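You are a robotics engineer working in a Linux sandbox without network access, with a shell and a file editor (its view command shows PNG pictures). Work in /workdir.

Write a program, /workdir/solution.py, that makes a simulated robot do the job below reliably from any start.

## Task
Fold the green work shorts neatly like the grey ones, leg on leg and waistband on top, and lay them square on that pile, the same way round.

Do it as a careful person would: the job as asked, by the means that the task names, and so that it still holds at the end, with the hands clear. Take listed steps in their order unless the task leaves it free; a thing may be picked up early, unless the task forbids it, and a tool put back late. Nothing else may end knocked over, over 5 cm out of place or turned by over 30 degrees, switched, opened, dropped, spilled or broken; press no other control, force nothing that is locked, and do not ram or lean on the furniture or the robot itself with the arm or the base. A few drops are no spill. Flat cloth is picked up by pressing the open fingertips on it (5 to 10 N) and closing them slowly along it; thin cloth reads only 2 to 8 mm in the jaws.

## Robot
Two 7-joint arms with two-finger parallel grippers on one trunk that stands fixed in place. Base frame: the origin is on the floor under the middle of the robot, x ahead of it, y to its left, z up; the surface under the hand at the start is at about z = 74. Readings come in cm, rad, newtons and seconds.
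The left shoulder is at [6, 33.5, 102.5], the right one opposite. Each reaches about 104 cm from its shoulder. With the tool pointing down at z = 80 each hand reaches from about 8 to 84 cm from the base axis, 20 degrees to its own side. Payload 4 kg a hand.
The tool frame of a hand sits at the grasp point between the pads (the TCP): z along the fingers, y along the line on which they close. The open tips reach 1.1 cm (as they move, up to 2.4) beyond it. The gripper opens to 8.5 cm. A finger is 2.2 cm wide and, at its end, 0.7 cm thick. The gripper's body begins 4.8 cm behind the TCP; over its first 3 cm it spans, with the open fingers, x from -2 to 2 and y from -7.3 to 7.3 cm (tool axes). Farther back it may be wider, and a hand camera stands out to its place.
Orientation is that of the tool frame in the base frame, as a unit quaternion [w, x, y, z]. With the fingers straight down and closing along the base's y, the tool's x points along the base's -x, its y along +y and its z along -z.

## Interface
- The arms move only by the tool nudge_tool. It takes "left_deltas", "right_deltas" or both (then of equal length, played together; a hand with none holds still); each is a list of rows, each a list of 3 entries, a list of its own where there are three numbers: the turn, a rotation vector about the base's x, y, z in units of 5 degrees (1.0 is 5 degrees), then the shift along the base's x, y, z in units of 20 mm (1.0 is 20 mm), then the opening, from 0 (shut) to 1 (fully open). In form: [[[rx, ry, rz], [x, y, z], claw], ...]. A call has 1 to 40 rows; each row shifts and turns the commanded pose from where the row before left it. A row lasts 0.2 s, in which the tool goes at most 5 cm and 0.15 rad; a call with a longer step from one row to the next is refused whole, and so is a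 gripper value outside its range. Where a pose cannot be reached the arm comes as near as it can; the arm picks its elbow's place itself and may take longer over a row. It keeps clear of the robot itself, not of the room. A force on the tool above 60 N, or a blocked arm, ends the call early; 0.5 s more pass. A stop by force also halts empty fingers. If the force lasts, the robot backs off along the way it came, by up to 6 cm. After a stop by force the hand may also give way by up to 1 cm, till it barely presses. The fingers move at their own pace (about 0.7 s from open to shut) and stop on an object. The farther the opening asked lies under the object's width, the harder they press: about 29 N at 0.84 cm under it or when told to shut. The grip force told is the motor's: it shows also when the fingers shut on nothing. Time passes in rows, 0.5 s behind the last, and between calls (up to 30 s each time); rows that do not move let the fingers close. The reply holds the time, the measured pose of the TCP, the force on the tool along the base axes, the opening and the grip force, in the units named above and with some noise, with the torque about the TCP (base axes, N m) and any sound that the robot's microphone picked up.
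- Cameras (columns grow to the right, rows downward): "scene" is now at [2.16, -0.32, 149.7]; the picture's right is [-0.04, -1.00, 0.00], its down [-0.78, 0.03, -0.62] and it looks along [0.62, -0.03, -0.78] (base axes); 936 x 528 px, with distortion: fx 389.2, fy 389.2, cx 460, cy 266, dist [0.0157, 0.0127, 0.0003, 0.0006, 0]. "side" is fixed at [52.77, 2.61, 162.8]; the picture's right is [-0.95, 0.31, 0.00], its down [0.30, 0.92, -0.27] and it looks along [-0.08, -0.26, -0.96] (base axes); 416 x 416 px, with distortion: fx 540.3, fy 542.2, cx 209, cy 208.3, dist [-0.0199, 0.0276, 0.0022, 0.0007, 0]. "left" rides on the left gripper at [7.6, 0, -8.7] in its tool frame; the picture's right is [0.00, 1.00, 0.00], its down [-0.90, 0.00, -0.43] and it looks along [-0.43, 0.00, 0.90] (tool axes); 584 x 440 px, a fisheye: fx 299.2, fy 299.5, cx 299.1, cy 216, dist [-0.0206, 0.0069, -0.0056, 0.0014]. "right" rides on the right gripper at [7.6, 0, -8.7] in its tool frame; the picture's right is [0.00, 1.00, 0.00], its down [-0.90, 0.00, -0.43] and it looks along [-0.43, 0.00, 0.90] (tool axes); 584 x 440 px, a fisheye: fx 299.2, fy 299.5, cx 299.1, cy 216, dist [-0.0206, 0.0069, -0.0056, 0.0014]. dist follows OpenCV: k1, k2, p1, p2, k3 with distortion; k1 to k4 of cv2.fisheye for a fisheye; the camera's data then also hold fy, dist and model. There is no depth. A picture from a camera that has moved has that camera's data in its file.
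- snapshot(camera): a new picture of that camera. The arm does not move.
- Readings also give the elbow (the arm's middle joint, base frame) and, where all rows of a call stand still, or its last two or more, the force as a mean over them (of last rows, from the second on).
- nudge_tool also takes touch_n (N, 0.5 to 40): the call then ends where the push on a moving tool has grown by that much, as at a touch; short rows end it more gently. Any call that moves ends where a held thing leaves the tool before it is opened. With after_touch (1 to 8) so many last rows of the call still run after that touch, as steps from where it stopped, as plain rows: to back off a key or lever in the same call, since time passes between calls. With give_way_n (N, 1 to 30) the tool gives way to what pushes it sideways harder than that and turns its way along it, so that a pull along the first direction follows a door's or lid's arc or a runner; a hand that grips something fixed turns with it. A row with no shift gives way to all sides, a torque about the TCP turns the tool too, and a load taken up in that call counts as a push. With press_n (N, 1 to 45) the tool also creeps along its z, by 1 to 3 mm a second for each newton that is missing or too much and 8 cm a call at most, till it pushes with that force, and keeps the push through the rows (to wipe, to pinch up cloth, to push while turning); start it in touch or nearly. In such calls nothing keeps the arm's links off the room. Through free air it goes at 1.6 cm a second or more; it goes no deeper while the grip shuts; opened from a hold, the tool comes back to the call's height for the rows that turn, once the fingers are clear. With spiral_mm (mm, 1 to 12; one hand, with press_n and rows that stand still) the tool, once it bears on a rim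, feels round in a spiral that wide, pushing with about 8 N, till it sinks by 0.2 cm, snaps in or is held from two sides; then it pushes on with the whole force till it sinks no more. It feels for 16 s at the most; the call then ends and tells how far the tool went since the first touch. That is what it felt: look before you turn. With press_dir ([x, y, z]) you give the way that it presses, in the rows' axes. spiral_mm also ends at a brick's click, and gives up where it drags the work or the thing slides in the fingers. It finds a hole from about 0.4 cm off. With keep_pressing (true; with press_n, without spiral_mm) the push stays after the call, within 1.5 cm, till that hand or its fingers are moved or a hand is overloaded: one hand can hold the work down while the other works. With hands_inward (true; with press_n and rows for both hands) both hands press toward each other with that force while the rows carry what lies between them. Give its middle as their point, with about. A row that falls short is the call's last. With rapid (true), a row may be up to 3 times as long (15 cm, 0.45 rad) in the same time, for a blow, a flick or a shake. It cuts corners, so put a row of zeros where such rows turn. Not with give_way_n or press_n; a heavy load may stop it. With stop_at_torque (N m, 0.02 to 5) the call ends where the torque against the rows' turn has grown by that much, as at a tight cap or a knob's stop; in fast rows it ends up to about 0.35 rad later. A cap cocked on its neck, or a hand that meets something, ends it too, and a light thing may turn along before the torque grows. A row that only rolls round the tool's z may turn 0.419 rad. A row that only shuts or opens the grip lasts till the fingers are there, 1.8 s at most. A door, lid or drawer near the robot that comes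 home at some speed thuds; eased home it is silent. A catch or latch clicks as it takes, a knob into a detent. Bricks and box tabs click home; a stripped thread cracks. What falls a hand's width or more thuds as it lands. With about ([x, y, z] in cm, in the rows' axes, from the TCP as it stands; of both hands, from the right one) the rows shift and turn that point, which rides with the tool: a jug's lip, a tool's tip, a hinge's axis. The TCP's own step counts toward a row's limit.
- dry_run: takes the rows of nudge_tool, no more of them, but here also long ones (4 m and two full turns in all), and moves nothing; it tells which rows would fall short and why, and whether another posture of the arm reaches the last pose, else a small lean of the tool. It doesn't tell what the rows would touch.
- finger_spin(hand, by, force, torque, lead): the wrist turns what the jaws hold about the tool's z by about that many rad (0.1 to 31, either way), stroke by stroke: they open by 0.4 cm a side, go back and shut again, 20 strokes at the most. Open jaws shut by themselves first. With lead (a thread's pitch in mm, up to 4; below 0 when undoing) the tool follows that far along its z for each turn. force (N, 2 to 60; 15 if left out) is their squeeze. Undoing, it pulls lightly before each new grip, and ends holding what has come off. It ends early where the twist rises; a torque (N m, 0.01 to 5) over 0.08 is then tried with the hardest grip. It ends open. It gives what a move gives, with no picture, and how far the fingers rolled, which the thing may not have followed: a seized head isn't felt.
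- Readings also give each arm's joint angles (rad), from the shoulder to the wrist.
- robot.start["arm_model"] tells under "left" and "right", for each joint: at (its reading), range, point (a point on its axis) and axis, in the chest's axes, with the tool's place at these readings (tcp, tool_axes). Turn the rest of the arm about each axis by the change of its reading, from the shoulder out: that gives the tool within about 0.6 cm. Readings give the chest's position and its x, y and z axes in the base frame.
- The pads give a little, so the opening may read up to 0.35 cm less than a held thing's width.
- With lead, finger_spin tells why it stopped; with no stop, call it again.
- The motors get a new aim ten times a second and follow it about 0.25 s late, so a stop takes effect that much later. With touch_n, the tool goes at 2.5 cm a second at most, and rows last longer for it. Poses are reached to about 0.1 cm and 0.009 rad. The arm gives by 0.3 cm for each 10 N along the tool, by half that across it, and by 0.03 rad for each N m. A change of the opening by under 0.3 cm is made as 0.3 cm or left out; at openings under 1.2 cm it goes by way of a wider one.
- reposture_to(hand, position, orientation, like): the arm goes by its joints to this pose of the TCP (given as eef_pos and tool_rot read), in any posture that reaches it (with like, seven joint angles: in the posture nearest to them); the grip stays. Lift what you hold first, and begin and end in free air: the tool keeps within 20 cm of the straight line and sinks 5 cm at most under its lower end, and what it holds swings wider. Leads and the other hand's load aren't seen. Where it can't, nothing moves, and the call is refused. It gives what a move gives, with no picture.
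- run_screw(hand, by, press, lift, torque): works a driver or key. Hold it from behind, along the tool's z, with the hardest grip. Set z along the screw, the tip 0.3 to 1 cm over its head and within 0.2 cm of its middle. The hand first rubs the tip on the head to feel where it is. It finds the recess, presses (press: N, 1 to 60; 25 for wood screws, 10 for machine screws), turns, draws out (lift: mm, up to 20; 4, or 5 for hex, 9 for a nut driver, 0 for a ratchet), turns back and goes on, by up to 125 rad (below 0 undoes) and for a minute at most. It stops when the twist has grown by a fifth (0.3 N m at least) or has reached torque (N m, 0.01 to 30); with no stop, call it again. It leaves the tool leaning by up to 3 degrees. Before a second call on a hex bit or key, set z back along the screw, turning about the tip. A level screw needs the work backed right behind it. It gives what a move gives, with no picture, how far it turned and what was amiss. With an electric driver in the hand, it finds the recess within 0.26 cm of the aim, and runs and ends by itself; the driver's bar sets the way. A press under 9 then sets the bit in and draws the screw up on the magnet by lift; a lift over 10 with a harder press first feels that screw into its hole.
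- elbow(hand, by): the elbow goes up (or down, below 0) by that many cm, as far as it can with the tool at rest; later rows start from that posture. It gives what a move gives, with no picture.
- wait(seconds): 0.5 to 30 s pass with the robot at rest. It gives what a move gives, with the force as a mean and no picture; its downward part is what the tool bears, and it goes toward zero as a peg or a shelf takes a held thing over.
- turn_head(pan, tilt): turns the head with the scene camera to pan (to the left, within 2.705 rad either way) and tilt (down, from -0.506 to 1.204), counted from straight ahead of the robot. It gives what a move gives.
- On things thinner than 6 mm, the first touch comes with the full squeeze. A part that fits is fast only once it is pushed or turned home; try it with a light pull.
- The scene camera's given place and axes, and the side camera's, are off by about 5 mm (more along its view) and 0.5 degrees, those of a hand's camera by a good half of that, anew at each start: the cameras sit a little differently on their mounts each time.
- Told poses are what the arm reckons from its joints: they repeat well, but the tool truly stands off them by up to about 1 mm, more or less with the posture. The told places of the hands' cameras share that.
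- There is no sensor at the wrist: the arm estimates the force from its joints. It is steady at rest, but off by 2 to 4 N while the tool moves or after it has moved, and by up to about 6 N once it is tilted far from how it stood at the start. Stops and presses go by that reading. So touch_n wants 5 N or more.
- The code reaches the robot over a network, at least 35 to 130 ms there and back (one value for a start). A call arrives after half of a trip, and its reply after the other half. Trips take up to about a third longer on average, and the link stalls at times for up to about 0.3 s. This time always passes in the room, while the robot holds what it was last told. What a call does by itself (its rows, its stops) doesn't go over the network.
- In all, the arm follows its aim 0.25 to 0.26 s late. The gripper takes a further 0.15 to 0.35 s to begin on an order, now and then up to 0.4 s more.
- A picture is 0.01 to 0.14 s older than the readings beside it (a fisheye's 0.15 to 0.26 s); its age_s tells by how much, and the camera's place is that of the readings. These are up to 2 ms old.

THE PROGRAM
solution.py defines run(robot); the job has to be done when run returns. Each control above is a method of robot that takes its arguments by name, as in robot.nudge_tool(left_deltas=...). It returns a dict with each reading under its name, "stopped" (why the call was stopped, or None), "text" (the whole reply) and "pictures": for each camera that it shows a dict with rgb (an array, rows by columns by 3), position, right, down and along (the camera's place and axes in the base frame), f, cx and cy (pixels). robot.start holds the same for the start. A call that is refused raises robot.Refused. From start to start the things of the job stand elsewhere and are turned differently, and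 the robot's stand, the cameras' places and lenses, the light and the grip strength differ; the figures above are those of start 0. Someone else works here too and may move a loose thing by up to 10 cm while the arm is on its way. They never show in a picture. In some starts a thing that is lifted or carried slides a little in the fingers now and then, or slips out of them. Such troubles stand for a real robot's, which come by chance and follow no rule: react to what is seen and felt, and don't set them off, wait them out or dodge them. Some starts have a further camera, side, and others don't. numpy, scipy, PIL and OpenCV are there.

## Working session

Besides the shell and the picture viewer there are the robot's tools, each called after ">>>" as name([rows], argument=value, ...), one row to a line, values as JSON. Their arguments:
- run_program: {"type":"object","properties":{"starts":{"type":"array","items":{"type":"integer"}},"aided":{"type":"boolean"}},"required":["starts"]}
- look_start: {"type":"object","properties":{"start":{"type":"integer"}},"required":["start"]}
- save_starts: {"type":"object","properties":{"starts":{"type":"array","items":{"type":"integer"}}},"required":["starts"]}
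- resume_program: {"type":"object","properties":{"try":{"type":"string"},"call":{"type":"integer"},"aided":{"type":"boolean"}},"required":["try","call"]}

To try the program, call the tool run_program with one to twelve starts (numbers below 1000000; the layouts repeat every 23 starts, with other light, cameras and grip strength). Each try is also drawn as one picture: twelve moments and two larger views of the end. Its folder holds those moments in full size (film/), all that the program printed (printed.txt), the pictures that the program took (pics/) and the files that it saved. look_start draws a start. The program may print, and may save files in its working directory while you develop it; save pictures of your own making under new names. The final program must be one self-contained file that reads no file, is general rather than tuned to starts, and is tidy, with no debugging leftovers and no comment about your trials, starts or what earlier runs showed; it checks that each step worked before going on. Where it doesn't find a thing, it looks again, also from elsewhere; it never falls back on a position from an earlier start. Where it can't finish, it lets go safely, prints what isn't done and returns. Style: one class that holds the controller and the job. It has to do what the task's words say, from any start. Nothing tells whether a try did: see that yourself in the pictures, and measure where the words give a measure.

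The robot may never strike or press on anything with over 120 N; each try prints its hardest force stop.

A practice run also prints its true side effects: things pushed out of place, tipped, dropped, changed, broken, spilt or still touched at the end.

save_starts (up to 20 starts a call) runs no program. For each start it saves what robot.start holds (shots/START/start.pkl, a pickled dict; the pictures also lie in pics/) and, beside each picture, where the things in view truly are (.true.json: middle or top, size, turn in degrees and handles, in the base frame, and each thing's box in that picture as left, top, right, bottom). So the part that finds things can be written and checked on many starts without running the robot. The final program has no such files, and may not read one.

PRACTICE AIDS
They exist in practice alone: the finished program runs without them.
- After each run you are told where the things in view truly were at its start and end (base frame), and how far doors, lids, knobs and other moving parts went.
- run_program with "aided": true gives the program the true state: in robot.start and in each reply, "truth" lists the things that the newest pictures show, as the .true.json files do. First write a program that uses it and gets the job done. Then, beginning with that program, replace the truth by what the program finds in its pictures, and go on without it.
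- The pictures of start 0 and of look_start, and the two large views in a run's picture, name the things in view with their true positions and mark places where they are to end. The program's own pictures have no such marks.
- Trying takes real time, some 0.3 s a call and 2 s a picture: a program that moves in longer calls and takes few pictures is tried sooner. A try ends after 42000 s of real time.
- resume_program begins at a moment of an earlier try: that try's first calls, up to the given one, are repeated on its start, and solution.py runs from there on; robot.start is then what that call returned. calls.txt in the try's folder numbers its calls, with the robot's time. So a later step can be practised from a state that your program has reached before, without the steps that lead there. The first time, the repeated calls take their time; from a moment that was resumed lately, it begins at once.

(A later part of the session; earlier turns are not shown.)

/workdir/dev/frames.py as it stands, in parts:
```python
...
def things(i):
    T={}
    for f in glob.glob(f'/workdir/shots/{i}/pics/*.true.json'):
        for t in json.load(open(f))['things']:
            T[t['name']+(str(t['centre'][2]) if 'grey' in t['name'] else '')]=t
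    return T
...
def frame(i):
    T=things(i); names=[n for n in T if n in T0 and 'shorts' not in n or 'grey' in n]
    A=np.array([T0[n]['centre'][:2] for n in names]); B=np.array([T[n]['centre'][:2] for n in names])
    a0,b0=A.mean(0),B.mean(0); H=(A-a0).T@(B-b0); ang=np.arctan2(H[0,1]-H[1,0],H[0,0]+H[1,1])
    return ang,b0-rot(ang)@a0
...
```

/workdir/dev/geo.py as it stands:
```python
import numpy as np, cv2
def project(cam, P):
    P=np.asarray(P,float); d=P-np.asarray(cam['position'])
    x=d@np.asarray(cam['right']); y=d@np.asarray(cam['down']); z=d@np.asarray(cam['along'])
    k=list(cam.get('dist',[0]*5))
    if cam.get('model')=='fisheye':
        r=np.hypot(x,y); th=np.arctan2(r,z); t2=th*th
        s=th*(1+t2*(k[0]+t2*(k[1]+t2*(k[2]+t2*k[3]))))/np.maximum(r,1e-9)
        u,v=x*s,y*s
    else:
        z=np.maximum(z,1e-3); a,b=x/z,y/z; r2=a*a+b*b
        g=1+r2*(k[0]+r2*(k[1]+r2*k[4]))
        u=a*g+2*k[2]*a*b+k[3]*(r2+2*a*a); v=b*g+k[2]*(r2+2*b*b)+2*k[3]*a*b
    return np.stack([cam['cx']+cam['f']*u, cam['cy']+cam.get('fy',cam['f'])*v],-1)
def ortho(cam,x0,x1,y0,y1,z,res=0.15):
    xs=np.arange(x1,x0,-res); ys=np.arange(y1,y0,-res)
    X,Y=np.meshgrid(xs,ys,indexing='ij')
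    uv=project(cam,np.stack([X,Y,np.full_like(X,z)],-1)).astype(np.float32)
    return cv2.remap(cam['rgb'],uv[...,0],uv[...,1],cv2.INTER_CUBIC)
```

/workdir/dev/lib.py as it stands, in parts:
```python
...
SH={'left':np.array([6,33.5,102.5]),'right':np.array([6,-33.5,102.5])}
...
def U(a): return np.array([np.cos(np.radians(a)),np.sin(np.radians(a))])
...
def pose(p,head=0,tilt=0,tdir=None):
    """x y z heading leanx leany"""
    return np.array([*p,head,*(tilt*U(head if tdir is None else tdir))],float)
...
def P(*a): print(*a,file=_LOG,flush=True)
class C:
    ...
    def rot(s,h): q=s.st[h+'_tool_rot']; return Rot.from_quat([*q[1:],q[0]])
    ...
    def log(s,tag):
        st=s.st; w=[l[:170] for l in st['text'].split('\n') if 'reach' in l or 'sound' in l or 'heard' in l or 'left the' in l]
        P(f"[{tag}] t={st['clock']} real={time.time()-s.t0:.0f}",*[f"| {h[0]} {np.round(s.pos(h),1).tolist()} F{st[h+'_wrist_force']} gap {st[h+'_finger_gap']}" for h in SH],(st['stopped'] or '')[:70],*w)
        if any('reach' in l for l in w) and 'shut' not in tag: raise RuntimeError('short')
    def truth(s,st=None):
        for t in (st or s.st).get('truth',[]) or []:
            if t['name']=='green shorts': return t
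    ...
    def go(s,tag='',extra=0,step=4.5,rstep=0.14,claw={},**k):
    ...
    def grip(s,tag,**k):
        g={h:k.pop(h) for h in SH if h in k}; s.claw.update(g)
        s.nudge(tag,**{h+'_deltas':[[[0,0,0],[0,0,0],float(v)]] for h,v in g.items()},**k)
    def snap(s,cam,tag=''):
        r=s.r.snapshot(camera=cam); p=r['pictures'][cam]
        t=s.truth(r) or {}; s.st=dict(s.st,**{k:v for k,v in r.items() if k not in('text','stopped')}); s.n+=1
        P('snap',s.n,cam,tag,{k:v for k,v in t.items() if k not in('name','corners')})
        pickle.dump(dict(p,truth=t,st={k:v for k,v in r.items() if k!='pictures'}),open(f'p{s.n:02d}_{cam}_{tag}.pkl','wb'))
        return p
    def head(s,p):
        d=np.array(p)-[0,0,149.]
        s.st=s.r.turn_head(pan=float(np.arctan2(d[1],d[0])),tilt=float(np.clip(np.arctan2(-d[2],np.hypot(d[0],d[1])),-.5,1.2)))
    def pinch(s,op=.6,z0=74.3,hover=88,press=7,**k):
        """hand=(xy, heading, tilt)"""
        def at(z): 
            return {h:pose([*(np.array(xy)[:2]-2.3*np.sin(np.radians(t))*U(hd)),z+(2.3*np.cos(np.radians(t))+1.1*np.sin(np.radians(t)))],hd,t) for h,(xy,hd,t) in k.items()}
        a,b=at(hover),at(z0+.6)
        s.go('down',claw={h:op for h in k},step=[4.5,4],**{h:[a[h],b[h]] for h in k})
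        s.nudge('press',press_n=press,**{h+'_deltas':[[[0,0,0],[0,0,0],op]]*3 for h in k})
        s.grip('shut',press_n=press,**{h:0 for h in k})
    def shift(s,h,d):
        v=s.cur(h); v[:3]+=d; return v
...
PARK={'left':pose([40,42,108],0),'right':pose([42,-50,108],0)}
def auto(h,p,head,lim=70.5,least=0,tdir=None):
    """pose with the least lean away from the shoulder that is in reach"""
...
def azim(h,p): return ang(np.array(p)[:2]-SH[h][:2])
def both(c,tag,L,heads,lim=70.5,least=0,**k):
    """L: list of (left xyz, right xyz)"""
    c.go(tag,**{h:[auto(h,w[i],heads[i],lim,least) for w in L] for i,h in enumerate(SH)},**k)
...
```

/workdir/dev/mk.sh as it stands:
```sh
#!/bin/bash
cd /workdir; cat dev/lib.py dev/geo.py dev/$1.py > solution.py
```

```bash
cd /workdir; R=$(ls -d runs/* | tail -1); echo $R; cut -c1-260 $R/log.txt; tail -1 $R/calls.txt; python dev/top.py 2 0.15 15 90 -55 45 "$R/p*scene_flat.pkl" "$R/p*side_flat.pkl" "r:$R/p*left_far.pkl" "r:$R/p*right_far.pkl"
```

```text
runs/016_start126
[down] t=68.8 real=11 | l [24.1, 17.5, 77.8] F[0.7, -1.5, 4.6] gap 0.2 | r [27.0, -27.8, 77.6] F[-1.0, 3.2, 2.5] gap 0.36 
[open] t=70.7 real=23 | l [24.0, 17.6, 77.7] F[-1.0, 0.2, 0.6] gap 4.28 | r [27.0, -27.8, 77.6] F[-0.4, 1.0, 1.1] gap 4.28 
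[up] t=72.0 real=30 | l [24.1, 17.6, 87.5] F[-0.4, 0.0, -0.2] gap 4.28 | r [27.1, -27.7, 87.6] F[-2.1, 0.8, -0.4] gap 4.28 
snap 1 scene flat {'centre': [44.0, -2.7, 74.8], 'top_z': 78.1, 'own_corners': [[26.4, -27.6, 74.7], [73.6, -12.3, 75.4], [58.4, 20.9, 76.1], [22.5, 16.2, 75.4]], 'lies_open': 0.74, 'neck': [40.7, 19.4, 74.2]}
snap 2 side flat {'centre': [44.0, -2.7, 74.8], 'top_z': 78.1, 'own_corners': [[26.4, -27.6, 74.7], [73.6, -12.3, 75.4], [58.4, 20.9, 76.1], [22.5, 16.2, 75.4]], 'lies_open': 0.74, 'neck': [40.7, 19.4, 74.2]}
[look] t=76.6 real=34 | l [57.3, 20.8, 90.1] F[-0.3, -0.4, -0.2] gap 4.28 | r [70.4, -12.3, 89.9] F[-1.4, 0.6, -0.8] gap 4.28 
snap 3 left far {'centre': [44.0, -2.7, 74.8], 'top_z': 78.1, 'own_corners': [[26.4, -27.6, 74.7], [73.6, -12.3, 75.4], [58.4, 20.9, 76.1], [22.5, 16.2, 75.4]], 'lies_open': 0.74, 'neck': [40.7, 19.4, 74.2]}
snap 4 right far {'centre': [44.0, -2.7, 74.8], 'top_z': 78.1, 'own_corners': [[26.4, -27.6, 74.7], [73.6, -12.3, 75.4], [58.4, 20.9, 76.1], [22.5, 16.2, 75.4]], 'lies_open': 0.74, 'neck': [40.7, 19.4, 74.2]}
41 76.9 s snapshot
```

View /workdir/out/a.png

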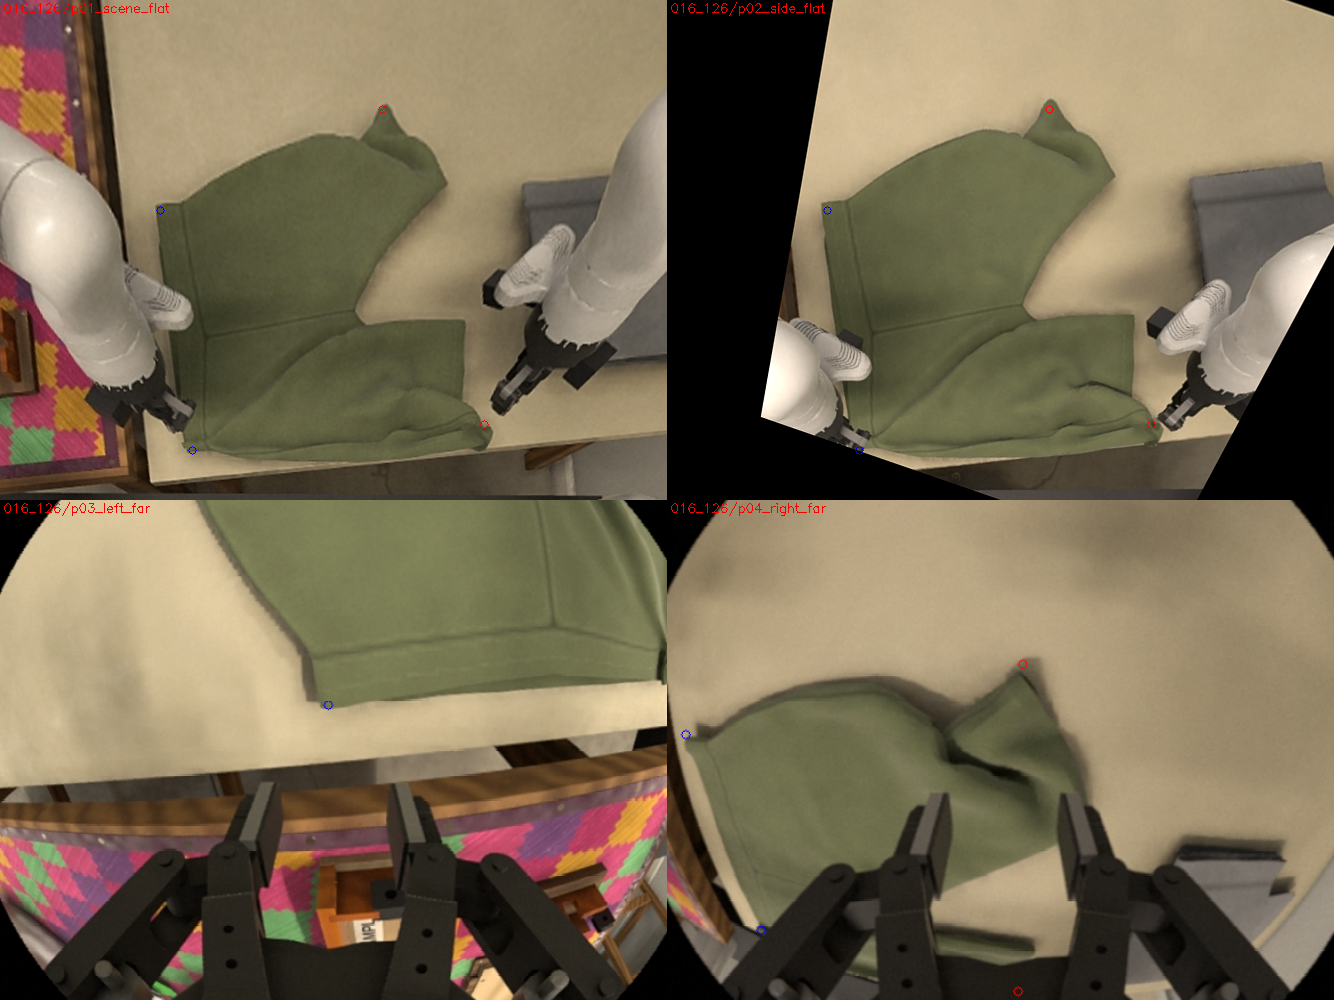

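```bash
cd /workdir; cat > dev/e12.py <<'EOF'
def run(robot):
    c=C(robot)
    A=np.array([58.3,20.0]); B=np.array([72.3,-12.3]); a=np.array([23.5,16.3]); b=np.array([25.5,-27.5])
    c.pinch(op=.5,left=(A,-90,0),right=(B,azim('right',B),0)); c.snap('left','held'); c.snap('right','held')
    hs=(-90,azim('right',B)+20)
    L=[([57,19.8,83],[70,-21,84]),([50,19,89],[60,-24.5,93]),([41,18,91],[46,-26,96]),([32,17,88],[34,-27,90]),([*(a+[0,0]),79.5],[*b,79.5]),([*a,78],[*b,78])]
    both(c,'fold',L[:3],hs,step=3.5); c.snap('scene','mid'); c.snap('side','mid')
    both(c,'fold',L[3:],hs,step=3.5)
    c.grip('open',left=.5,right=.5)
    c.go('up',**{h:c.shift(h,[0,0,12]) for h in SH})
    c.snap('side','folded'); c.snap('left','folded'); c.snap('right','folded')
    c.go('away',**{h:PARK[h] for h in SH}); c.head([45,0,74]); c.snap('scene','folded')
EOF
bash dev/mk.sh e12
```

```text
(no output)
```

>>> resume_program(try="016_start126", call=41, aided=true)

```text
start 126: the program ran to its end; ended at 97 s after 17 calls; force stops 0; side effects: none; picture: runs/017_start126/film.png
truly, at the start (base frame, cm): green shorts middle [44.3, -2.2, 77.3], its own corners (two of the hem, then the upper outer ends) [[39.4, -1.7, 74.1], [41.4, -13.4, 74.1], [52.4, -13.4, 74.4], [53.1, 1.7, 74.3]], the middle of its top edge [47.3, -9.5, 74.1], 19% lying open; folded grey shorts middle [50.1, -50.3, 76.4], turned -83.0 degrees; folded grey shorts middle [48.4, -52.0, 74.8], turned -85.0 degrees; notched end middle [34.3, 38.5, 82.5], turned -84.0 degrees; sample box middle [52.6, 40.9, 82.6], turned -84.0 degrees; plain end middle [33.8, 43.3, 82.5], turned -84.0 degrees
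truly, at the end (base frame, cm): green shorts middle [31.1, -4.9, 75.0], its own corners (two of the hem, then the upper outer ends) [[25.5, -27.3, 74.1], [20.1, -30.8, 74.4], [23.2, 17.0, 77.6], [22.9, 16.3, 75.5]], the middle of its top edge [40.4, 19.5, 74.7], 43% lying open; plain end middle [33.8, 43.3, 82.5], turned -84.0 degrees; notched end middle [34.3, 38.5, 82.5], turned -84.0 degrees; sample box middle [52.6, 40.9, 82.6], turned -84.0 degrees; folded grey shorts middle [50.1, -50.3, 76.4], turned -83.0 degrees; plywood back middle [33.3, 61.4, 81.1], turned -84.0 degrees; folded grey shorts middle [48.4, -52.0, 74.8], turned -85.0 degrees; three-socket carton middle [56.2, 67.7, 82.9], turned -122.0 degrees; four-switch carton middle [48.5, 72.8, 81.5], turned 60.0 degrees
```

```bash
cd /workdir; R=$(ls -d runs/* | tail -1); echo $R; cut -c1-260 $R/log.txt; tail -1 $R/calls.txt; python dev/top.py 3 0.15 15 85 -45 35 "r:$R/p*left_held.pkl" "r:$R/p*right_held.pkl" "r:$R/p*scene_mid.pkl" "$R/p*scene_folded.pkl" "r:$R/p*left_folded.pkl" "r:$R/p*right_folded.pkl"
```

```text
runs/017_start126
[down] t=78.6 real=3 | l [58.3, 19.9, 77.2] F[-1.0, -0.2, 1.9] gap 4.28 | r [72.4, -12.3, 77.3] F[-1.7, 0.4, -0.2] gap 4.28 
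[press] t=79.9 real=9 | l [58.2, 20.0, 76.8] F[-1.6, -0.2, 0.9] gap 4.28 | r [72.4, -12.3, 76.4] F[0.2, 0.7, 1.6] gap 4.28 
[shut] t=83.5 real=30 | l [58.3, 20.0, 76.8] F[-0.4, 0.3, 5.9] gap 0.85 | r [72.5, -12.2, 76.6] F[0.0, 0.5, 7.6] gap 0.23 
snap 1 left held {'centre': [44.2, -2.7, 74.8], 'top_z': 78.1, 'own_corners': [[26.4, -27.6, 74.7], [73.4, -11.9, 76.1], [58.7, 21.0, 75.2], [22.9, 16.4, 75.7]], 'lies_open': 0.74, 'neck': [40.7, 19.4, 74.2]}
snap 2 right held {'centre': [44.2, -2.7, 74.8], 'top_z': 78.1, 'own_corners': [[26.4, -27.6, 74.7], [73.4, -11.9, 76.1], [58.7, 21.0, 75.2], [22.9, 16.4, 75.7]], 'lies_open': 0.74, 'neck': [40.7, 19.4, 74.2]}
[fold] t=87.0 real=50 | l [40.9, 18.0, 90.6] F[0.6, -1.9, 0.8] gap 0.85 | r [45.9, -26.1, 95.4] F[0.2, 1.7, -2.0] gap 0.23 
snap 3 scene mid {'centre': [37.5, -4.4, 78.7], 'top_z': 95.9, 'own_corners': [[26.4, -27.6, 74.7], [46.7, -25.4, 94.9], [41.2, 19.0, 89.0], [22.9, 16.4, 75.7]], 'lies_open': 0.48, 'neck': [40.7, 19.4, 74.2]}
snap 4 side mid {'centre': [37.6, -4.4, 78.7], 'top_z': 95.9, 'own_corners': [[26.4, -27.6, 74.7], [46.7, -25.4, 94.9], [41.3, 19.0, 89.0], [22.9, 16.4, 75.7]], 'lies_open': 0.48, 'neck': [40.7, 19.4, 74.2]}
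[fold] t=89.9 real=66 | l [23.5, 16.3, 78.1] F[-0.3, 0.3, 1.2] gap 0.85 | r [25.5, -27.4, 78.0] F[0.0, 1.8, 0.6] gap 0.23 
[open] t=91.3 real=74 | l [23.5, 16.3, 78.0] F[-0.8, 1.5, 0.6] gap 4.25 | r [25.5, -27.5, 78.1] F[0.0, 1.0, -0.4] gap 4.25 
[up] t=92.5 real=81 | l [23.5, 16.3, 90.0] F[-0.4, 0.4, 0.3] gap 4.25 | r [25.5, -27.5, 90.0] F[-0.3, 0.9, -1.5] gap 4.25 
snap 5 side folded {'centre': [31.1, -4.9, 75.0], 'top_z': 77.6, 'own_corners': [[25.5, -27.3, 74.1], [20.1, -30.8, 74.4], [23.2, 17.0, 77.6], [22.9, 16.3, 75.5]], 'lies_open': 0.43, 'neck': [40.4, 19.5, 74.7]}
snap 6 left folded {'centre': [31.1, -4.9, 75.0], 'top_z': 77.6, 'own_corners': [[25.5, -27.3, 74.1], [20.1, -30.8, 74.4], [23.2, 17.0, 77.6], [22.9, 16.3, 75.5]], 'lies_open': 0.43, 'neck': [40.4, 19.5, 74.7]}
snap 7 right folded {'centre': [31.1, -4.9, 75.0], 'top_z': 77.6, 'own_corners': [[25.5, -27.3, 74.1], [20.1, -30.8, 74.4], [23.2, 17.0, 77.6], [22.9, 16.3, 75.5]], 'lies_open': 0.43, 'neck': [40.4, 19.5, 74.7]}
[away] t=96.0 real=87 | l [40.0, 42.0, 108.1] F[-1.1, 0.2, 1.5] gap 4.25 | r [42.0, -49.9, 108.0] F[-1.3, 2.2, 0.2] gap 4.25 
snap 8 scene folded {'centre': [31.1, -4.9, 75.0], 'top_z': 77.6, 'own_corners': [[25.5, -27.3, 74.1], [20.1, -30.8, 74.4], [23.2, 17.0, 77.6], [22.9, 16.3, 75.5]], 'lies_open': 0.43, 'neck': [40.4, 19.5, 74.7]}
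58 97.3 s snapshot
```

View /workdir/out/a.png

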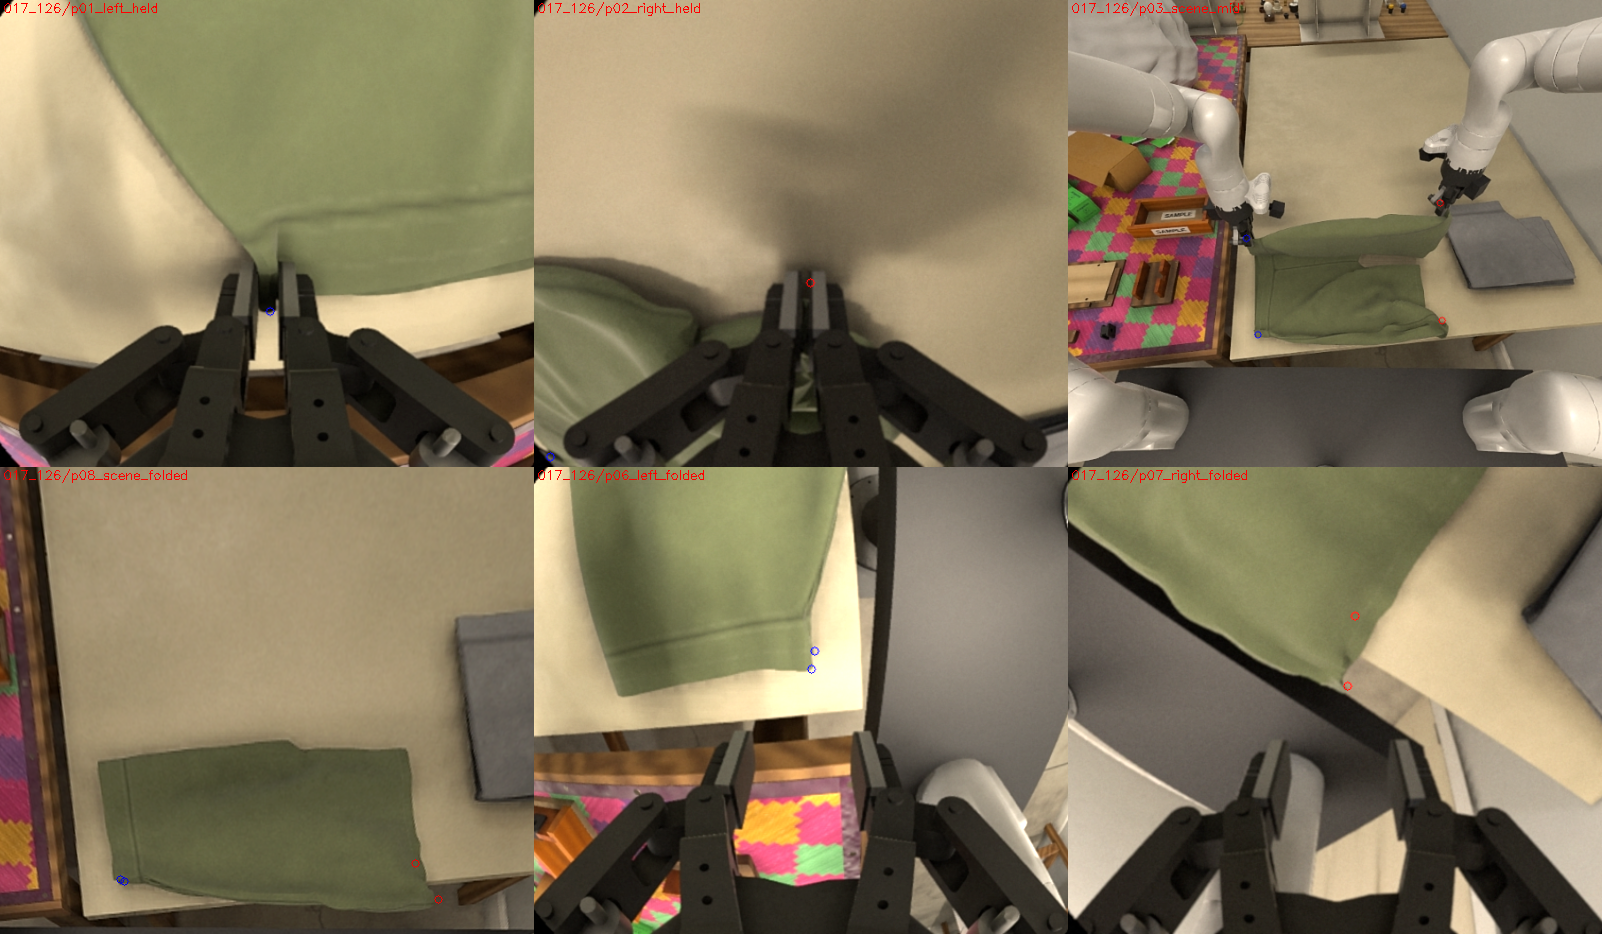

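```bash
cd /workdir; cat >> dev/lib.py <<'EOF'
def PF(X,Y,z,c0=(50.1,-50.3),yaw=7.): return [*(np.array(c0)+X*U(yaw)+Y*U(yaw+90)),z]
def one(c,h,tag,L,**k):
    """L: (xyz, heading)"""
    c.go(tag,**{h:[auto(h,p,hd) for p,hd in L]},**k)
def final(c,tag='end'):
    c.go('look',right=auto('right',PF(-3,0,104),0,least=15)); c.snap('right',tag)
    c.go('away',right=pose([30,-55,112],0)); c.head(PF(0,10,77)); c.snap('scene',tag)
EOF
cat > dev/e13.py <<'EOF'
def run(robot):
    c=C(robot); h='right'
    A=np.array([29.5,17.2])
    c.go('pre',left=pose([35,55,108],0),right=pose([*A,95],8))
    c.pinch(op=.6,z0=75,right=(A,8,0)); c.snap('right','held')
    one(c,h,'lift',[([32,14,85],8),([42,0,110],20),([50,-12,128],60),(PF(13,3.8,129),97)],extra=3)
    c.head(PF(10,0,100)); c.snap('scene','hang')
    one(c,h,'lay',[(PF(14,3.8,124),97),(PF(6,3.8,116),97),(PF(-8,3.8,106),97),(PF(-19,3.8,100),97)],step=3.5)
    c.head(PF(0,0,77)); c.snap('scene','laid')
    one(c,h,'fold',[(PF(-10,3.8,101),97),(PF(-1,3.8,98),97),(PF(7,3.8,90),97),(PF(11,3.8,82),97)],step=3.5); c.snap('scene','down')
    c.grip('open',right=.5); c.go('up',right=c.shift(h,[0,0,10]))
    final(c)
EOF
bash dev/mk.sh e13
```

```text
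(no output)
```

>>> resume_program(try="017_start126", call=58, aided=true)

```text
start 126: the program ran to its end; ended at 137 s after 20 calls; force stops 0; side effects: none; picture: runs/018_start126/film.png
truly, at the start (base frame, cm): green shorts middle [44.3, -2.2, 77.3], its own corners (two of the hem, then the upper outer ends) [[39.4, -1.7, 74.1], [41.4, -13.4, 74.1], [52.4, -13.4, 74.4], [53.1, 1.7, 74.3]], the middle of its top edge [47.3, -9.5, 74.1], 19% lying open; folded grey shorts middle [50.1, -50.3, 76.4], turned -83.0 degrees; folded grey shorts middle [48.4, -52.0, 74.8], turned -85.0 degrees; notched end middle [34.3, 38.5, 82.5], turned -84.0 degrees; sample box middle [52.6, 40.9, 82.6], turned -84.0 degrees; plain end middle [33.8, 43.3, 82.5], turned -84.0 degrees
truly, at the end (base frame, cm): green shorts middle [55.8, -44.2, 78.4], its own corners (two of the hem, then the upper outer ends) [[62.5, -22.0, 74.4], [69.1, -52.2, 74.6], [58.5, -51.8, 80.6], [45.1, -41.4, 77.3]], the middle of its top edge [49.1, -41.4, 82.7], 32% lying open; plywood back middle [33.3, 61.4, 81.1], turned -84.0 degrees; plain end middle [33.8, 43.3, 82.5], turned -84.0 degrees; notched end middle [34.3, 38.5, 82.5], turned -84.0 degrees; sample box middle [52.6, 40.9, 82.6], turned -84.0 degrees; folded grey shorts middle [50.1, -50.3, 76.4], turned -83.0 degrees; folded grey shorts middle [48.4, -52.0, 74.8], turned -85.0 degrees
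```

```bash
cd /workdir; R=$(ls -d runs/* | tail -1); echo $R; cut -c1-260 $R/log.txt; tail -1 $R/calls.txt; python dev/top.py 3 0.11 25 80 -80 -20 "r:$R/p*right_held.pkl" "r:$R/p*scene_hang.pkl" "r:$R/p*scene_laid.pkl" "r:$R/p*scene_down.pkl" "$R/p*right_end.pkl" "$R/p*scene_end.pkl"
```

```text
runs/018_start126
[pre] t=101.9 real=3 | l [35.0, 54.9, 108.0] F[-0.3, -0.8, 0.1] gap 4.25 | r [29.5, 17.2, 95.2] F[-1.4, 1.4, -0.5] gap 4.25 
[down] t=103.8 real=5 | l [35.1, 54.9, 108.0] F[-0.5, -0.4, 0.7] gap 4.25 | r [29.4, 17.3, 77.9] F[-0.2, 0.2, 0.6] gap 5.17 
[press] t=105.0 real=13 | l [35.1, 54.9, 108.0] F[-0.5, -0.5, 0.8] gap 4.25 | r [29.5, 17.2, 77.0] F[-0.9, 0.0, 1.8] gap 5.17 
[shut] t=110.6 real=58 | l [35.1, 54.9, 108.0] F[-0.6, -0.4, 0.7] gap 4.25 | r [29.6, 17.2, 77.0] F[0.1, -4.2, 7.8] gap 0.32 
snap 1 right held {'centre': [31.0, -4.5, 75.0], 'top_z': 77.2, 'own_corners': [[25.5, -27.2, 74.1], [20.0, -30.4, 74.7], [23.7, 18.0, 76.8], [22.8, 16.8, 75.3]], 'lies_open': 0.42, 'neck': [40.3, 19.8, 74.5]}
[lift] t=117.5 real=95 | l [35.1, 54.9, 108.0] F[-0.7, -1.1, 1.6] gap 4.25 | r [62.4, -44.9, 128.6] F[-0.7, -0.9, -1.9] gap 0.32 
snap 2 scene hang {'centre': [62.6, -43.3, 95.4], 'top_z': 127.8, 'own_corners': [[62.4, -22.0, 74.5], [67.7, -49.8, 78.6], [60.1, -47.5, 123.7], [50.2, -49.2, 99.1]], 'lies_open': 0.19, 'neck': [57.7, -45.8, 116.9]}
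[lay] t=122.9 real=128 | l [35.0, 54.8, 108.0] F[-0.7, 0.4, 0.6] gap 4.25 | r [30.8, -48.8, 100.0] F[0.7, 1.3, -1.6] gap 0.32 
snap 3 scene laid {'centre': [53.4, -44.6, 81.0], 'top_z': 98.8, 'own_corners': [[62.5, -22.0, 74.4], [69.1, -52.2, 74.6], [31.6, -53.3, 94.4], [45.1, -41.4, 77.3]], 'lies_open': 0.37, 'neck': [33.4, -46.9, 87.4]}
[fold] t=127.5 real=162 | l [35.0, 54.8, 108.0] F[-2.0, 1.6, 0.9] gap 4.25 | r [60.5, -45.1, 82.0] F[-0.5, -0.5, -0.4] gap 0.32 
snap 4 scene down {'centre': [55.9, -44.2, 78.3], 'top_z': 83.1, 'own_corners': [[62.5, -22.0, 74.4], [69.1, -52.2, 74.6], [58.8, -50.7, 81.5], [45.1, -41.4, 77.3]], 'lies_open': 0.32, 'neck': [50.6, -42.6, 83.1]}
[open] t=129.3 real=179 | l [35.0, 54.8, 108.0] F[-1.9, 1.6, 0.9] gap 4.25 | r [60.6, -45.2, 82.0] F[0.0, 0.0, -1.4] gap 4.19 
[up] t=130.5 real=189 | l [35.0, 54.8, 108.0] F[-1.9, 1.4, 1.2] gap 4.25 | r [60.5, -45.2, 92.0] F[-0.6, 1.2, -2.9] gap 4.25 
[look] t=134.0 real=192 | l [35.0, 54.8, 108.0] F[-0.5, 0.8, 1.5] gap 4.25 | r [47.2, -50.7, 104.1] F[0.3, 2.3, 0.1] gap 4.25 
snap 5 right end {'centre': [55.8, -44.2, 78.4], 'top_z': 84.0, 'own_corners': [[62.5, -22.0, 74.4], [69.1, -52.2, 74.6], [58.5, -51.8, 80.6], [45.1, -41.4, 77.3]], 'lies_open': 0.32, 'neck': [49.1, -41.4, 82.7]}
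[away] t=135.7 real=195 | l [35.0, 54.8, 108.0] F[-0.1, 0.4, 1.2] gap 4.25 | r [30.0, -55.0, 111.9] F[-0.7, 0.3, -1.0] gap 4.25 
snap 6 scene end {'centre': [55.8, -44.2, 78.4], 'top_z': 84.0, 'own_corners': [[62.5, -22.0, 74.4], [69.1, -52.2, 74.6], [58.5, -51.8, 80.6], [45.1, -41.4, 77.3]], 'lies_open': 0.32, 'neck': [49.1, -41.4, 82.7]}
78 137.0 s snapshot
```

View /workdir/out/a.png

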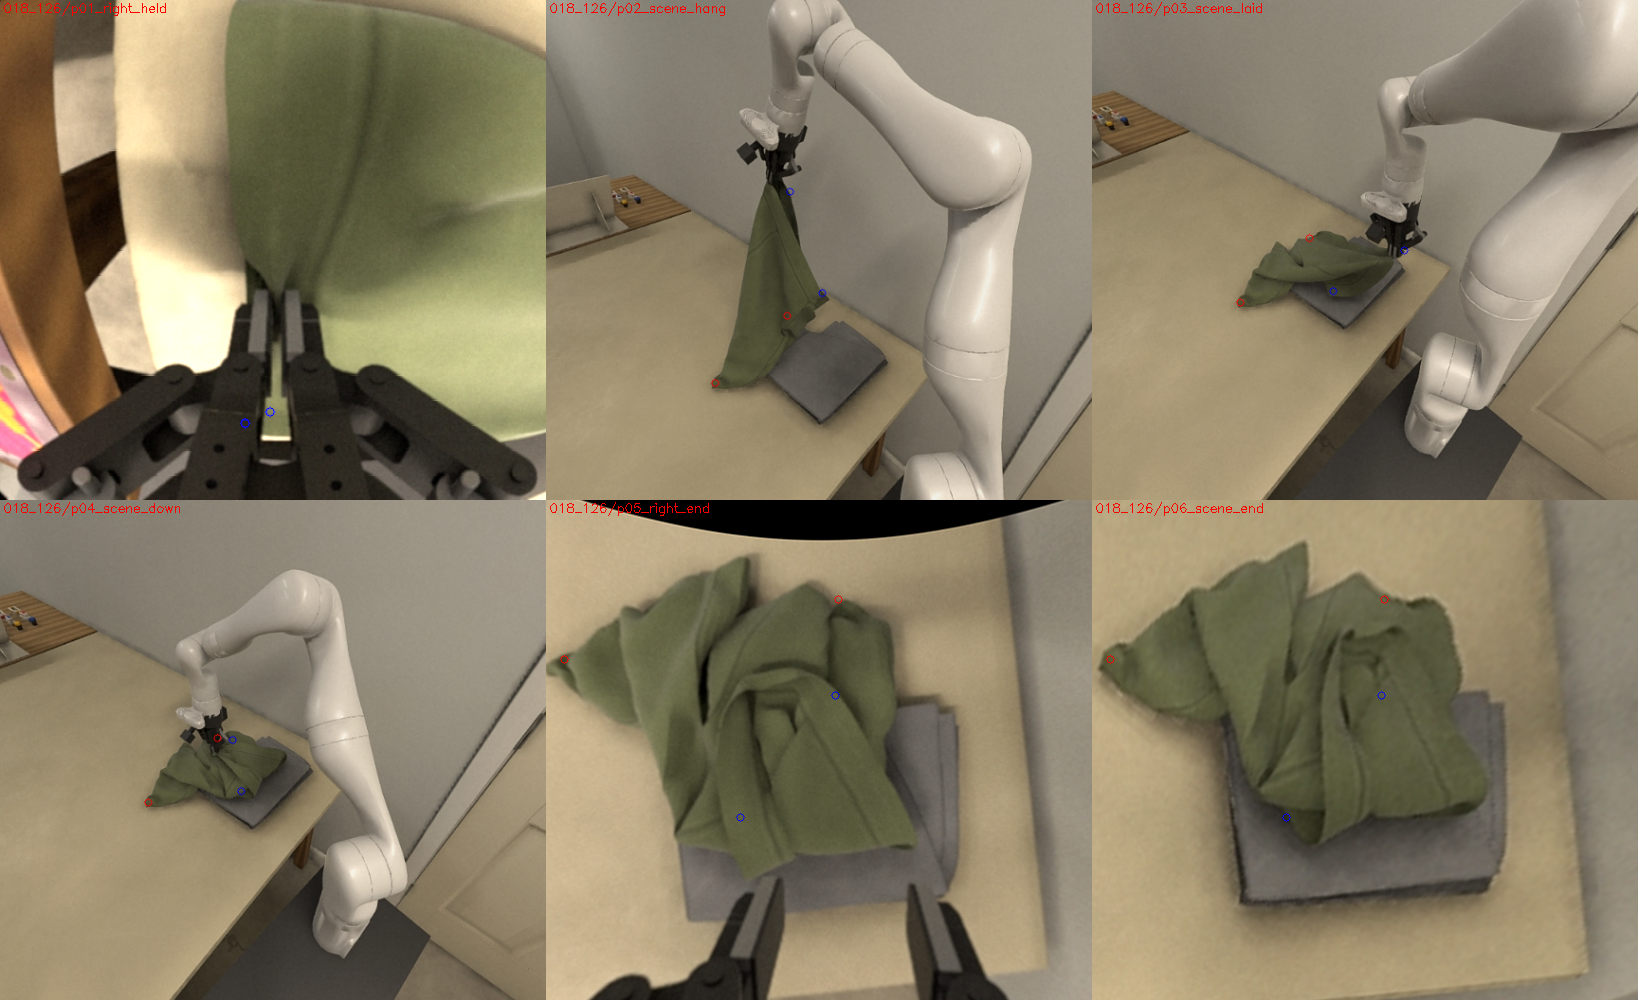

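```bash
cd /workdir; cat > dev/col.py <<'EOF'
from frames import *
import sys
def samp(cam,P,r=3):
    uv=project(cam,P); out=[]
    H,W=cam['rgb'].shape[:2]
    for u,v in uv.reshape(-1,2):
        u,v=int(u),int(v)
        if r<u<W-r-1 and r<v<H-r-1: out.append(cam['rgb'][v-r:v+r+1,u-r:u+r+1].reshape(-1,3).mean(0))
    return np.median(out,0) if out else np.full(3,np.nan)
f=lambda c:np.array([np.log(c[0]/c[1]),np.log(c[2]/c[1]),c[1]/100])
for i in list(range(23))+[34,57,80,103,126]:
    s=L(i); T=things(i); g=np.array(T['green shorts']['centre']); pl=np.array(T['folded grey shorts76.4']['centre']); yaw=np.radians(T['folded grey shorts76.4']['yaw']+90)
    X=np.array([np.cos(yaw),np.sin(yaw),0]); Y=np.array([-np.sin(yaw),np.cos(yaw),0])
    row=[]
    for n in ('scene','left','right'):
        c=s['pictures'][n]
        G=samp(c,np.array([g+[a,b,3] for a in(-3,0,3) for b in (-3,0,3)]))
        Tb=samp(c,np.array([pl+a*X+b*Y-[0,0,2.4] for a in(-20,22,30) for b in (22,30,38,46,54)]))
        Pl=samp(c,np.array([pl+a*X+b*Y+[0,0,.8] for a in(-9,-5,0) for b in (-3,3,8,11)]))
        row+=[f(Tb),f(G)-f(Tb),f(Pl)-f(Tb)] if n=='scene' else [f(Tb),f(G)-f(Tb)]
    print(i,*[' '.join(f'{x:5.2f}' for x in r)+' |' for r in row])
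EOF
python dev/col.py 2>/dev/null
```

```text
0  0.08 -0.20  1.47 | -0.11 -0.13 -0.59 | -0.05  0.18 -0.47 |  0.04 -0.17  1.70 | -0.11 -0.11 -0.57 |  0.08 -0.18  1.96 | -0.11 -0.14 -0.79 |
1  0.05 -0.15  1.63 | -0.11 -0.09 -0.75 | -0.06  0.16 -0.50 |  0.05 -0.16  1.64 | -0.10 -0.08 -0.64 | -0.01 -0.14  1.96 | -0.11 -0.13 -0.95 |
2  0.05 -0.12  1.59 | -0.12 -0.12 -0.81 | -0.06  0.17 -0.55 |  0.06 -0.14  1.68 | -0.10 -0.06 -0.78 |  0.08 -0.14  1.71 | -0.12 -0.17 -0.90 |
3 -0.01 -0.07  1.36 | -0.11 -0.10 -0.59 | -0.06  0.17 -0.40 | -0.00 -0.10  1.40 | -0.11 -0.09 -0.53 |  0.02 -0.10  1.46 | -0.12 -0.13 -0.64 |
4  0.05 -0.17  1.16 | -0.11 -0.12 -0.54 | -0.06  0.18 -0.41 |  0.10 -0.21  1.31 | -0.11 -0.10 -0.48 |  0.07 -0.20  1.48 | -0.11 -0.14 -0.68 |
```

```bash
cd /workdir; python - <<'EOF'
import re
s=open('dev/col.py').read()
s=s.replace("pl=np.array(T['folded grey shorts76.4']['centre']); yaw=np.radians(T['folded grey shorts76.4']['yaw']+90)","an,t=frame(i); pl=np.array([*(rot(an)@np.array([64,-49.4])+t),76.4]); yaw=an+np.radians(7)")
s=s.replace("[34,57,80,103,126]","[34,57,80,103,126,149,172,195,218,241,264]")
s=s.replace("f=lambda c:np.array([np.log(c[0]/c[1]),np.log(c[2]/c[1]),c[1]/100])","f=lambda c:np.array([np.log(c[0]*c[2]/c[1]**2),np.log(c[2]/c[0]),c[1]/100])")
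s=s.replace("row+=[f(Tb),f(G)-f(Tb),f(Pl)-f(Tb)] if n=='scene' else [f(Tb),f(G)-f(Tb)]","row+=[f(Tb),f(G),f(Pl)] if n=='scene' else [f(Tb)[:2],f(G)[:2]]")
open('dev/col.py','w').write(s)
EOF
python dev/col.py 2>&1 | tail -36
```

```text
0 -0.12 -0.28  1.47 | -0.37 -0.30  0.88 |  0.01 -0.05  1.00 | -0.13 -0.21 | -0.35 -0.22 | -0.10 -0.26 | -0.35 -0.30 |
1 -0.11 -0.21  1.64 | -0.30 -0.18  0.89 | -0.00  0.02  1.13 | -0.11 -0.21 | -0.29 -0.19 | -0.15 -0.13 | -0.40 -0.15 |
2 -0.06 -0.17  1.59 | -0.30 -0.17  0.78 |  0.05  0.06  1.04 | -0.08 -0.21 | -0.24 -0.16 | -0.05 -0.22 | -0.35 -0.28 |
3 -0.07 -0.06  1.36 | -0.29 -0.05  0.77 |  0.03  0.17  0.97 | -0.10 -0.10 | -0.30 -0.08 | -0.08 -0.12 | -0.33 -0.13 |
4 -0.12 -0.22  1.15 | -0.35 -0.22  0.62 |  0.00  0.03  0.75 | -0.11 -0.30 | -0.32 -0.30 | -0.12 -0.27 | -0.38 -0.29 |
5 -0.13 -0.35  1.56 | -0.41 -0.39  0.79 | -0.02 -0.15  1.64 | -0.12 -0.29 | -0.25 -0.31 | -0.09 -0.32 | -0.34 -0.38 |
6 -0.07 -0.23  1.29 | -0.32 -0.23  0.63 |  0.04  0.03  0.88 | -0.07 -0.14 | -0.11 -0.09 | -0.06 -0.15 | -0.32 -0.17 |
7 -0.09 -0.31  1.06 | -0.35 -0.32  0.69 |  0.03 -0.05  0.72 | -0.09 -0.29 | -0.06 -0.12 | -0.10 -0.30 | -0.35 -0.30 |
8 -0.15 -0.28  1.15 | -0.39 -0.29  0.70 | -0.02 -0.03  0.84 | -0.15 -0.27 | -0.38 -0.27 | -0.15 -0.25 | -0.42 -0.28 |
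9 -0.13 -0.23  1.18 | -0.43 -0.25  0.61 | -0.02  0.02  0.76 | -0.14 -0.21 | -0.36 -0.19 | -0.17 -0.21 | -0.42 -0.21 |
10 -0.10 -0.20  1.28 | -0.33 -0.18  0.84 |  0.04  0.05  0.81 | -0.08 -0.21 | -0.36 -0.23 | -0.10 -0.24 | -0.37 -0.25 |
11 -0.12 -0.18  1.73 | -0.39 -0.21  0.87 | -0.02  0.05  1.12 | -0.06 -0.32 | -0.30 -0.35 | -0.10 -0.19 | -0.39 -0.24 |
12 -0.09 -0.14  1.17 | -0.36 -0.14  0.68 |  0.04  0.11  0.77 | -0.09 -0.09 | -0.32 -0.06 | -0.08 -0.08 | -0.31 -0.08 |
13 -0.10 -0.30  1.24 | -0.29 -0.28  0.65 |  0.02 -0.05  0.82 | -0.12 -0.34 | -0.28 -0.30 | -0.10 -0.30 | -0.38 -0.34 |
14 -0.14 -0.29  1.15 | -0.41 -0.31  0.59 | -0.02 -0.04  0.71 | -0.16 -0.17 | -0.35 -0.15 | -0.15 -0.21 | -0.42 -0.25 |
15 -0.09 -0.31  1.30 | -0.31 -0.30  0.65 |  0.04 -0.06  0.90 | -0.07 -0.27 | -0.34 -0.30 | -0.12 -0.29 | -0.41 -0.35 |
16 -0.11 -0.11  1.39 | -0.39 -0.11  0.74 |  0.01  0.13  0.86 | -0.12 -0.18 | -0.35 -0.18 | -0.11 -0.12 | -0.39 -0.14 |
17 -0.06 -0.16  1.23 | -0.34 -0.17  0.70 |  0.05  0.09  0.83 | -0.08 -0.14 | -0.30 -0.13 | -0.06 -0.13 | -0.31 -0.12 |
18 -0.10 -0.33  1.17 | -0.37 -0.33  0.65 |  0.02 -0.09  0.48 | -0.16 -0.37 | -0.38 -0.34 | -0.09 -0.35 | -0.28 -0.36 |
19 -0.11 -0.39  1.01 | -0.39 -0.43  0.52 |  0.00 -0.19  0.92 | -0.20 -0.12 | -0.41 -0.11 | -0.18 -0.23 | -0.48 -0.27 |
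20 -0.13 -0.19  1.23 | -0.36 -0.18  0.67 | -0.02  0.06  0.86 | -0.13 -0.26 | -0.34 -0.25 | -0.07 -0.31 | -0.19 -0.33 |
21 -0.13 -0.24  1.13 | -0.37 -0.22  0.64 | -0.01 -0.02  1.16 | -0.14 -0.25 | -0.32 -0.21 | -0.11 -0.27 | -0.27 -0.22 |
22 -0.13 -0.23  1.31 | -0.33 -0.19  0.79 | -0.00  0.00  0.71 | -0.11 -0.20 | -0.30 -0.19 | -0.12 -0.15 | -0.34 -0.15 |
34 -0.12 -0.21  1.38 | -0.33 -0.18  0.74 | -0.00  0.04  0.93 | -0.11 -0.25 | -0.31 -0.23 | -0.09 -0.23 | -0.39 -0.28 |
57 -0.13 -0.22  1.35 | -0.35 -0.19  0.68 |  0.00  0.03  0.82 | -0.12 -0.27 | -0.25 -0.20 | -0.09 -0.24 | -0.39 -0.29 |
80 -0.10 -0.26  1.29 | -0.33 -0.28  0.70 |  0.02 -0.02  0.83 | -0.08 -0.21 | -0.28 -0.19 | -0.06 -0.17 | -0.34 -0.21 |
103 -0.16 -0.21  1.12 | -0.43 -0.21  0.64 | -0.04  0.05  0.72 | -0.17 -0.23 | -0.38 -0.21 | -0.17 -0.27 | -0.44 -0.31 |
126 -0.15 -0.36  1.45 | -0.34 -0.35  0.82 | -0.03 -0.12  0.98 | -0.14 -0.33 | -0.35 -0.32 | -0.11 -0.32 | -0.41 -0.40 |
149 -0.12 -0.17  1.56 | -0.35 -0.13  0.88 | -0.02  0.07  1.06 | -0.11 -0.18 | -0.33 -0.16 | -0.13 -0.21 | -0.41 -0.25 |
172 -0.13 -0.21  1.35 | -0.40 -0.19  0.71 | -0.02  0.04  0.83 | -0.14 -0.25 | -0.37 -0.26 | -0.14 -0.18 | -0.43 -0.21 |
195 -0.14 -0.35  1.22 | -0.40 -0.35  0.66 | -0.01 -0.09  0.79 | -0.18 -0.32 | -0.36 -0.29 | -0.15 -0.22 | -0.41 -0.24 |
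218 -0.16 -0.11  1.39 | -0.40 -0.09  0.78 | -0.03  0.14  0.88 | -0.11 -0.13 | -0.33 -0.08 | -0.10 -0.16 | -0.38 -0.18 |
241 -0.14 -0.23  1.38 | -0.34 -0.20  0.73 | -0.01  0.03  0.91 | -0.13 -0.25 | -0.30 -0.23 | -0.12 -0.23 | -0.41 -0.26 |
264 -0.11 -0.30  1.47 | -0.30 -0.28  0.76 |  0.02 -0.06  0.85 | -0.10 -0.30 | -0.32 -0.28 | -0.09 -0.22 | -0.39 -0.28 |
```

```bash
cd /workdir; cat >> dev/geo.py <<'EOF'
def chroma(rgb,sig=1.0):
    im=np.log(cv2.GaussianBlur(rgb.astype(np.float32),(0,0),sig)+2)
    return im[...,0]+im[...,2]-2*im[...,1], im[...,2]-im[...,0], im[...,1]
def green(cam):
    s,w,v=chroma(cam['rgb'])
    t=(s>-.24)&(s<-.03)&(w<-.04)&(w>-.45)&(v>np.log(80))
    s0=np.median(s[t]); w0=np.median(w[t])
    m=((s<s0-.11)&(s>s0-.55)&(np.abs(w-w0)<.25)&(v>np.log(22))).astype(np.uint8)
    return cv2.morphologyEx(m,cv2.MORPH_OPEN,np.ones((3,3),np.uint8))
def cloth(cam,c0,R,z=74.5,res=.15):
    """green cells (xy) of the biggest blob within R of c0"""
    xs=np.arange(c0[0]-R,c0[0]+R,res); ys=np.arange(c0[1]-R,c0[1]+R,res); X,Y=np.meshgrid(xs,ys,indexing='ij')
    uv=project(cam,np.stack([X,Y,np.full_like(X,z)],-1)).astype(np.float32)
    m=cv2.remap(green(cam).astype(np.float32),uv[...,0],uv[...,1],cv2.INTER_LINEAR)>.5
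    m&=np.hypot(X-c0[0],Y-c0[1])<R
    n,lab,st,_=cv2.connectedComponentsWithStats(m.astype(np.uint8))
    m=lab==1+np.argmax(st[1:,4])
    return np.stack([X[m],Y[m]],-1)
def tip(cam,guess,d,R=9,z=74.7):
    """corner and inward bisector"""
    p=cloth(cam,guess,R,z); t=p[np.argsort(p@np.asarray(d))[-8:]].mean(0)
    b=p[np.linalg.norm(p-t,axis=1)<4].mean(0)-t
    return t,b/np.linalg.norm(b)
EOF
cat > dev/e14.py <<'EOF'
def run(robot):
    c=C(robot); hs=(-30,45); yaw=7; o=np.array([0,-13.])
    def W(x,z,w=22.6): m=o+x*U(yaw); return ([*(m+w*U(yaw+90)),z],[*(m-w*U(yaw+90)),z])
    both(c,'hang',[W(84,138)],hs,extra=1)
    both(c,'lay',[W(88,131),W(83,123),W(62,103),W(46,88),W(37,80),W(34,77.7)],hs)
    c.grip('open',left=.5,right=.5)
    c.go('up',**{h:c.shift(h,[0,0,12]) for h in SH})
    oc=c.oc() if c.truth() else None
    pl=c.snap('left','near'); pr=c.snap('right','near'); oc=c.oc()
    a,da=tip(pl,oc[3],U(135+13)); b,db=tip(pr,oc[0],U(-135+13)); P('near',a,da,b,db)
    c.head([60,0,74]); ps=c.snap('scene','flat')
    A,_=tip(ps,oc[2],U(45+20)); B,_=tip(ps,oc[1],U(-20))
    c.go('look',left=pose([*(A+[-1,-1]),89],-90),right=auto('right',[*(B+[-4,0]),89],azim('right',B))); pl=c.snap('left','far'); pr=c.snap('right','far')
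    A,dA=tip(pl,A,U(45+20)); B,dB=tip(pr,B,U(-20)); P('far',A,dA,B,dB)
EOF
bash dev/mk.sh e14
```

```text
(no output)
```

>>> resume_program(try="013_start126", call=28, aided=true)

```text
start 126: the program ran to its end; ended at 75 s after 11 calls; force stops 0; side effects: none; picture: runs/019_start126/film.png
truly, at the start (base frame, cm): green shorts middle [44.3, -2.2, 77.3], its own corners (two of the hem, then the upper outer ends) [[39.4, -1.7, 74.1], [41.4, -13.4, 74.1], [52.4, -13.4, 74.4], [53.1, 1.7, 74.3]], the middle of its top edge [47.3, -9.5, 74.1], 19% lying open; folded grey shorts middle [50.1, -50.3, 76.4], turned -83.0 degrees; folded grey shorts middle [48.4, -52.0, 74.8], turned -85.0 degrees; notched end middle [34.3, 38.5, 82.5], turned -84.0 degrees; sample box middle [52.6, 40.9, 82.6], turned -84.0 degrees; plain end middle [33.8, 43.3, 82.5], turned -84.0 degrees
truly, at the end (base frame, cm): green shorts middle [54.6, -2.9, 74.7], its own corners (two of the hem, then the upper outer ends) [[37.7, -31.9, 74.9], [87.6, -10.5, 75.7], [64.3, 23.0, 76.2], [29.4, 12.7, 75.1]], the middle of its top edge [47.2, 18.5, 74.3], 80% lying open; sample box middle [52.6, 40.9, 82.6], turned -84.0 degrees; notched end middle [34.3, 38.5, 82.5], turned -84.0 degrees; plain end middle [33.8, 43.3, 82.5], turned -84.0 degrees; torn carton middle [86.5, 54.4, 81.5], turned -34.0 degrees
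```

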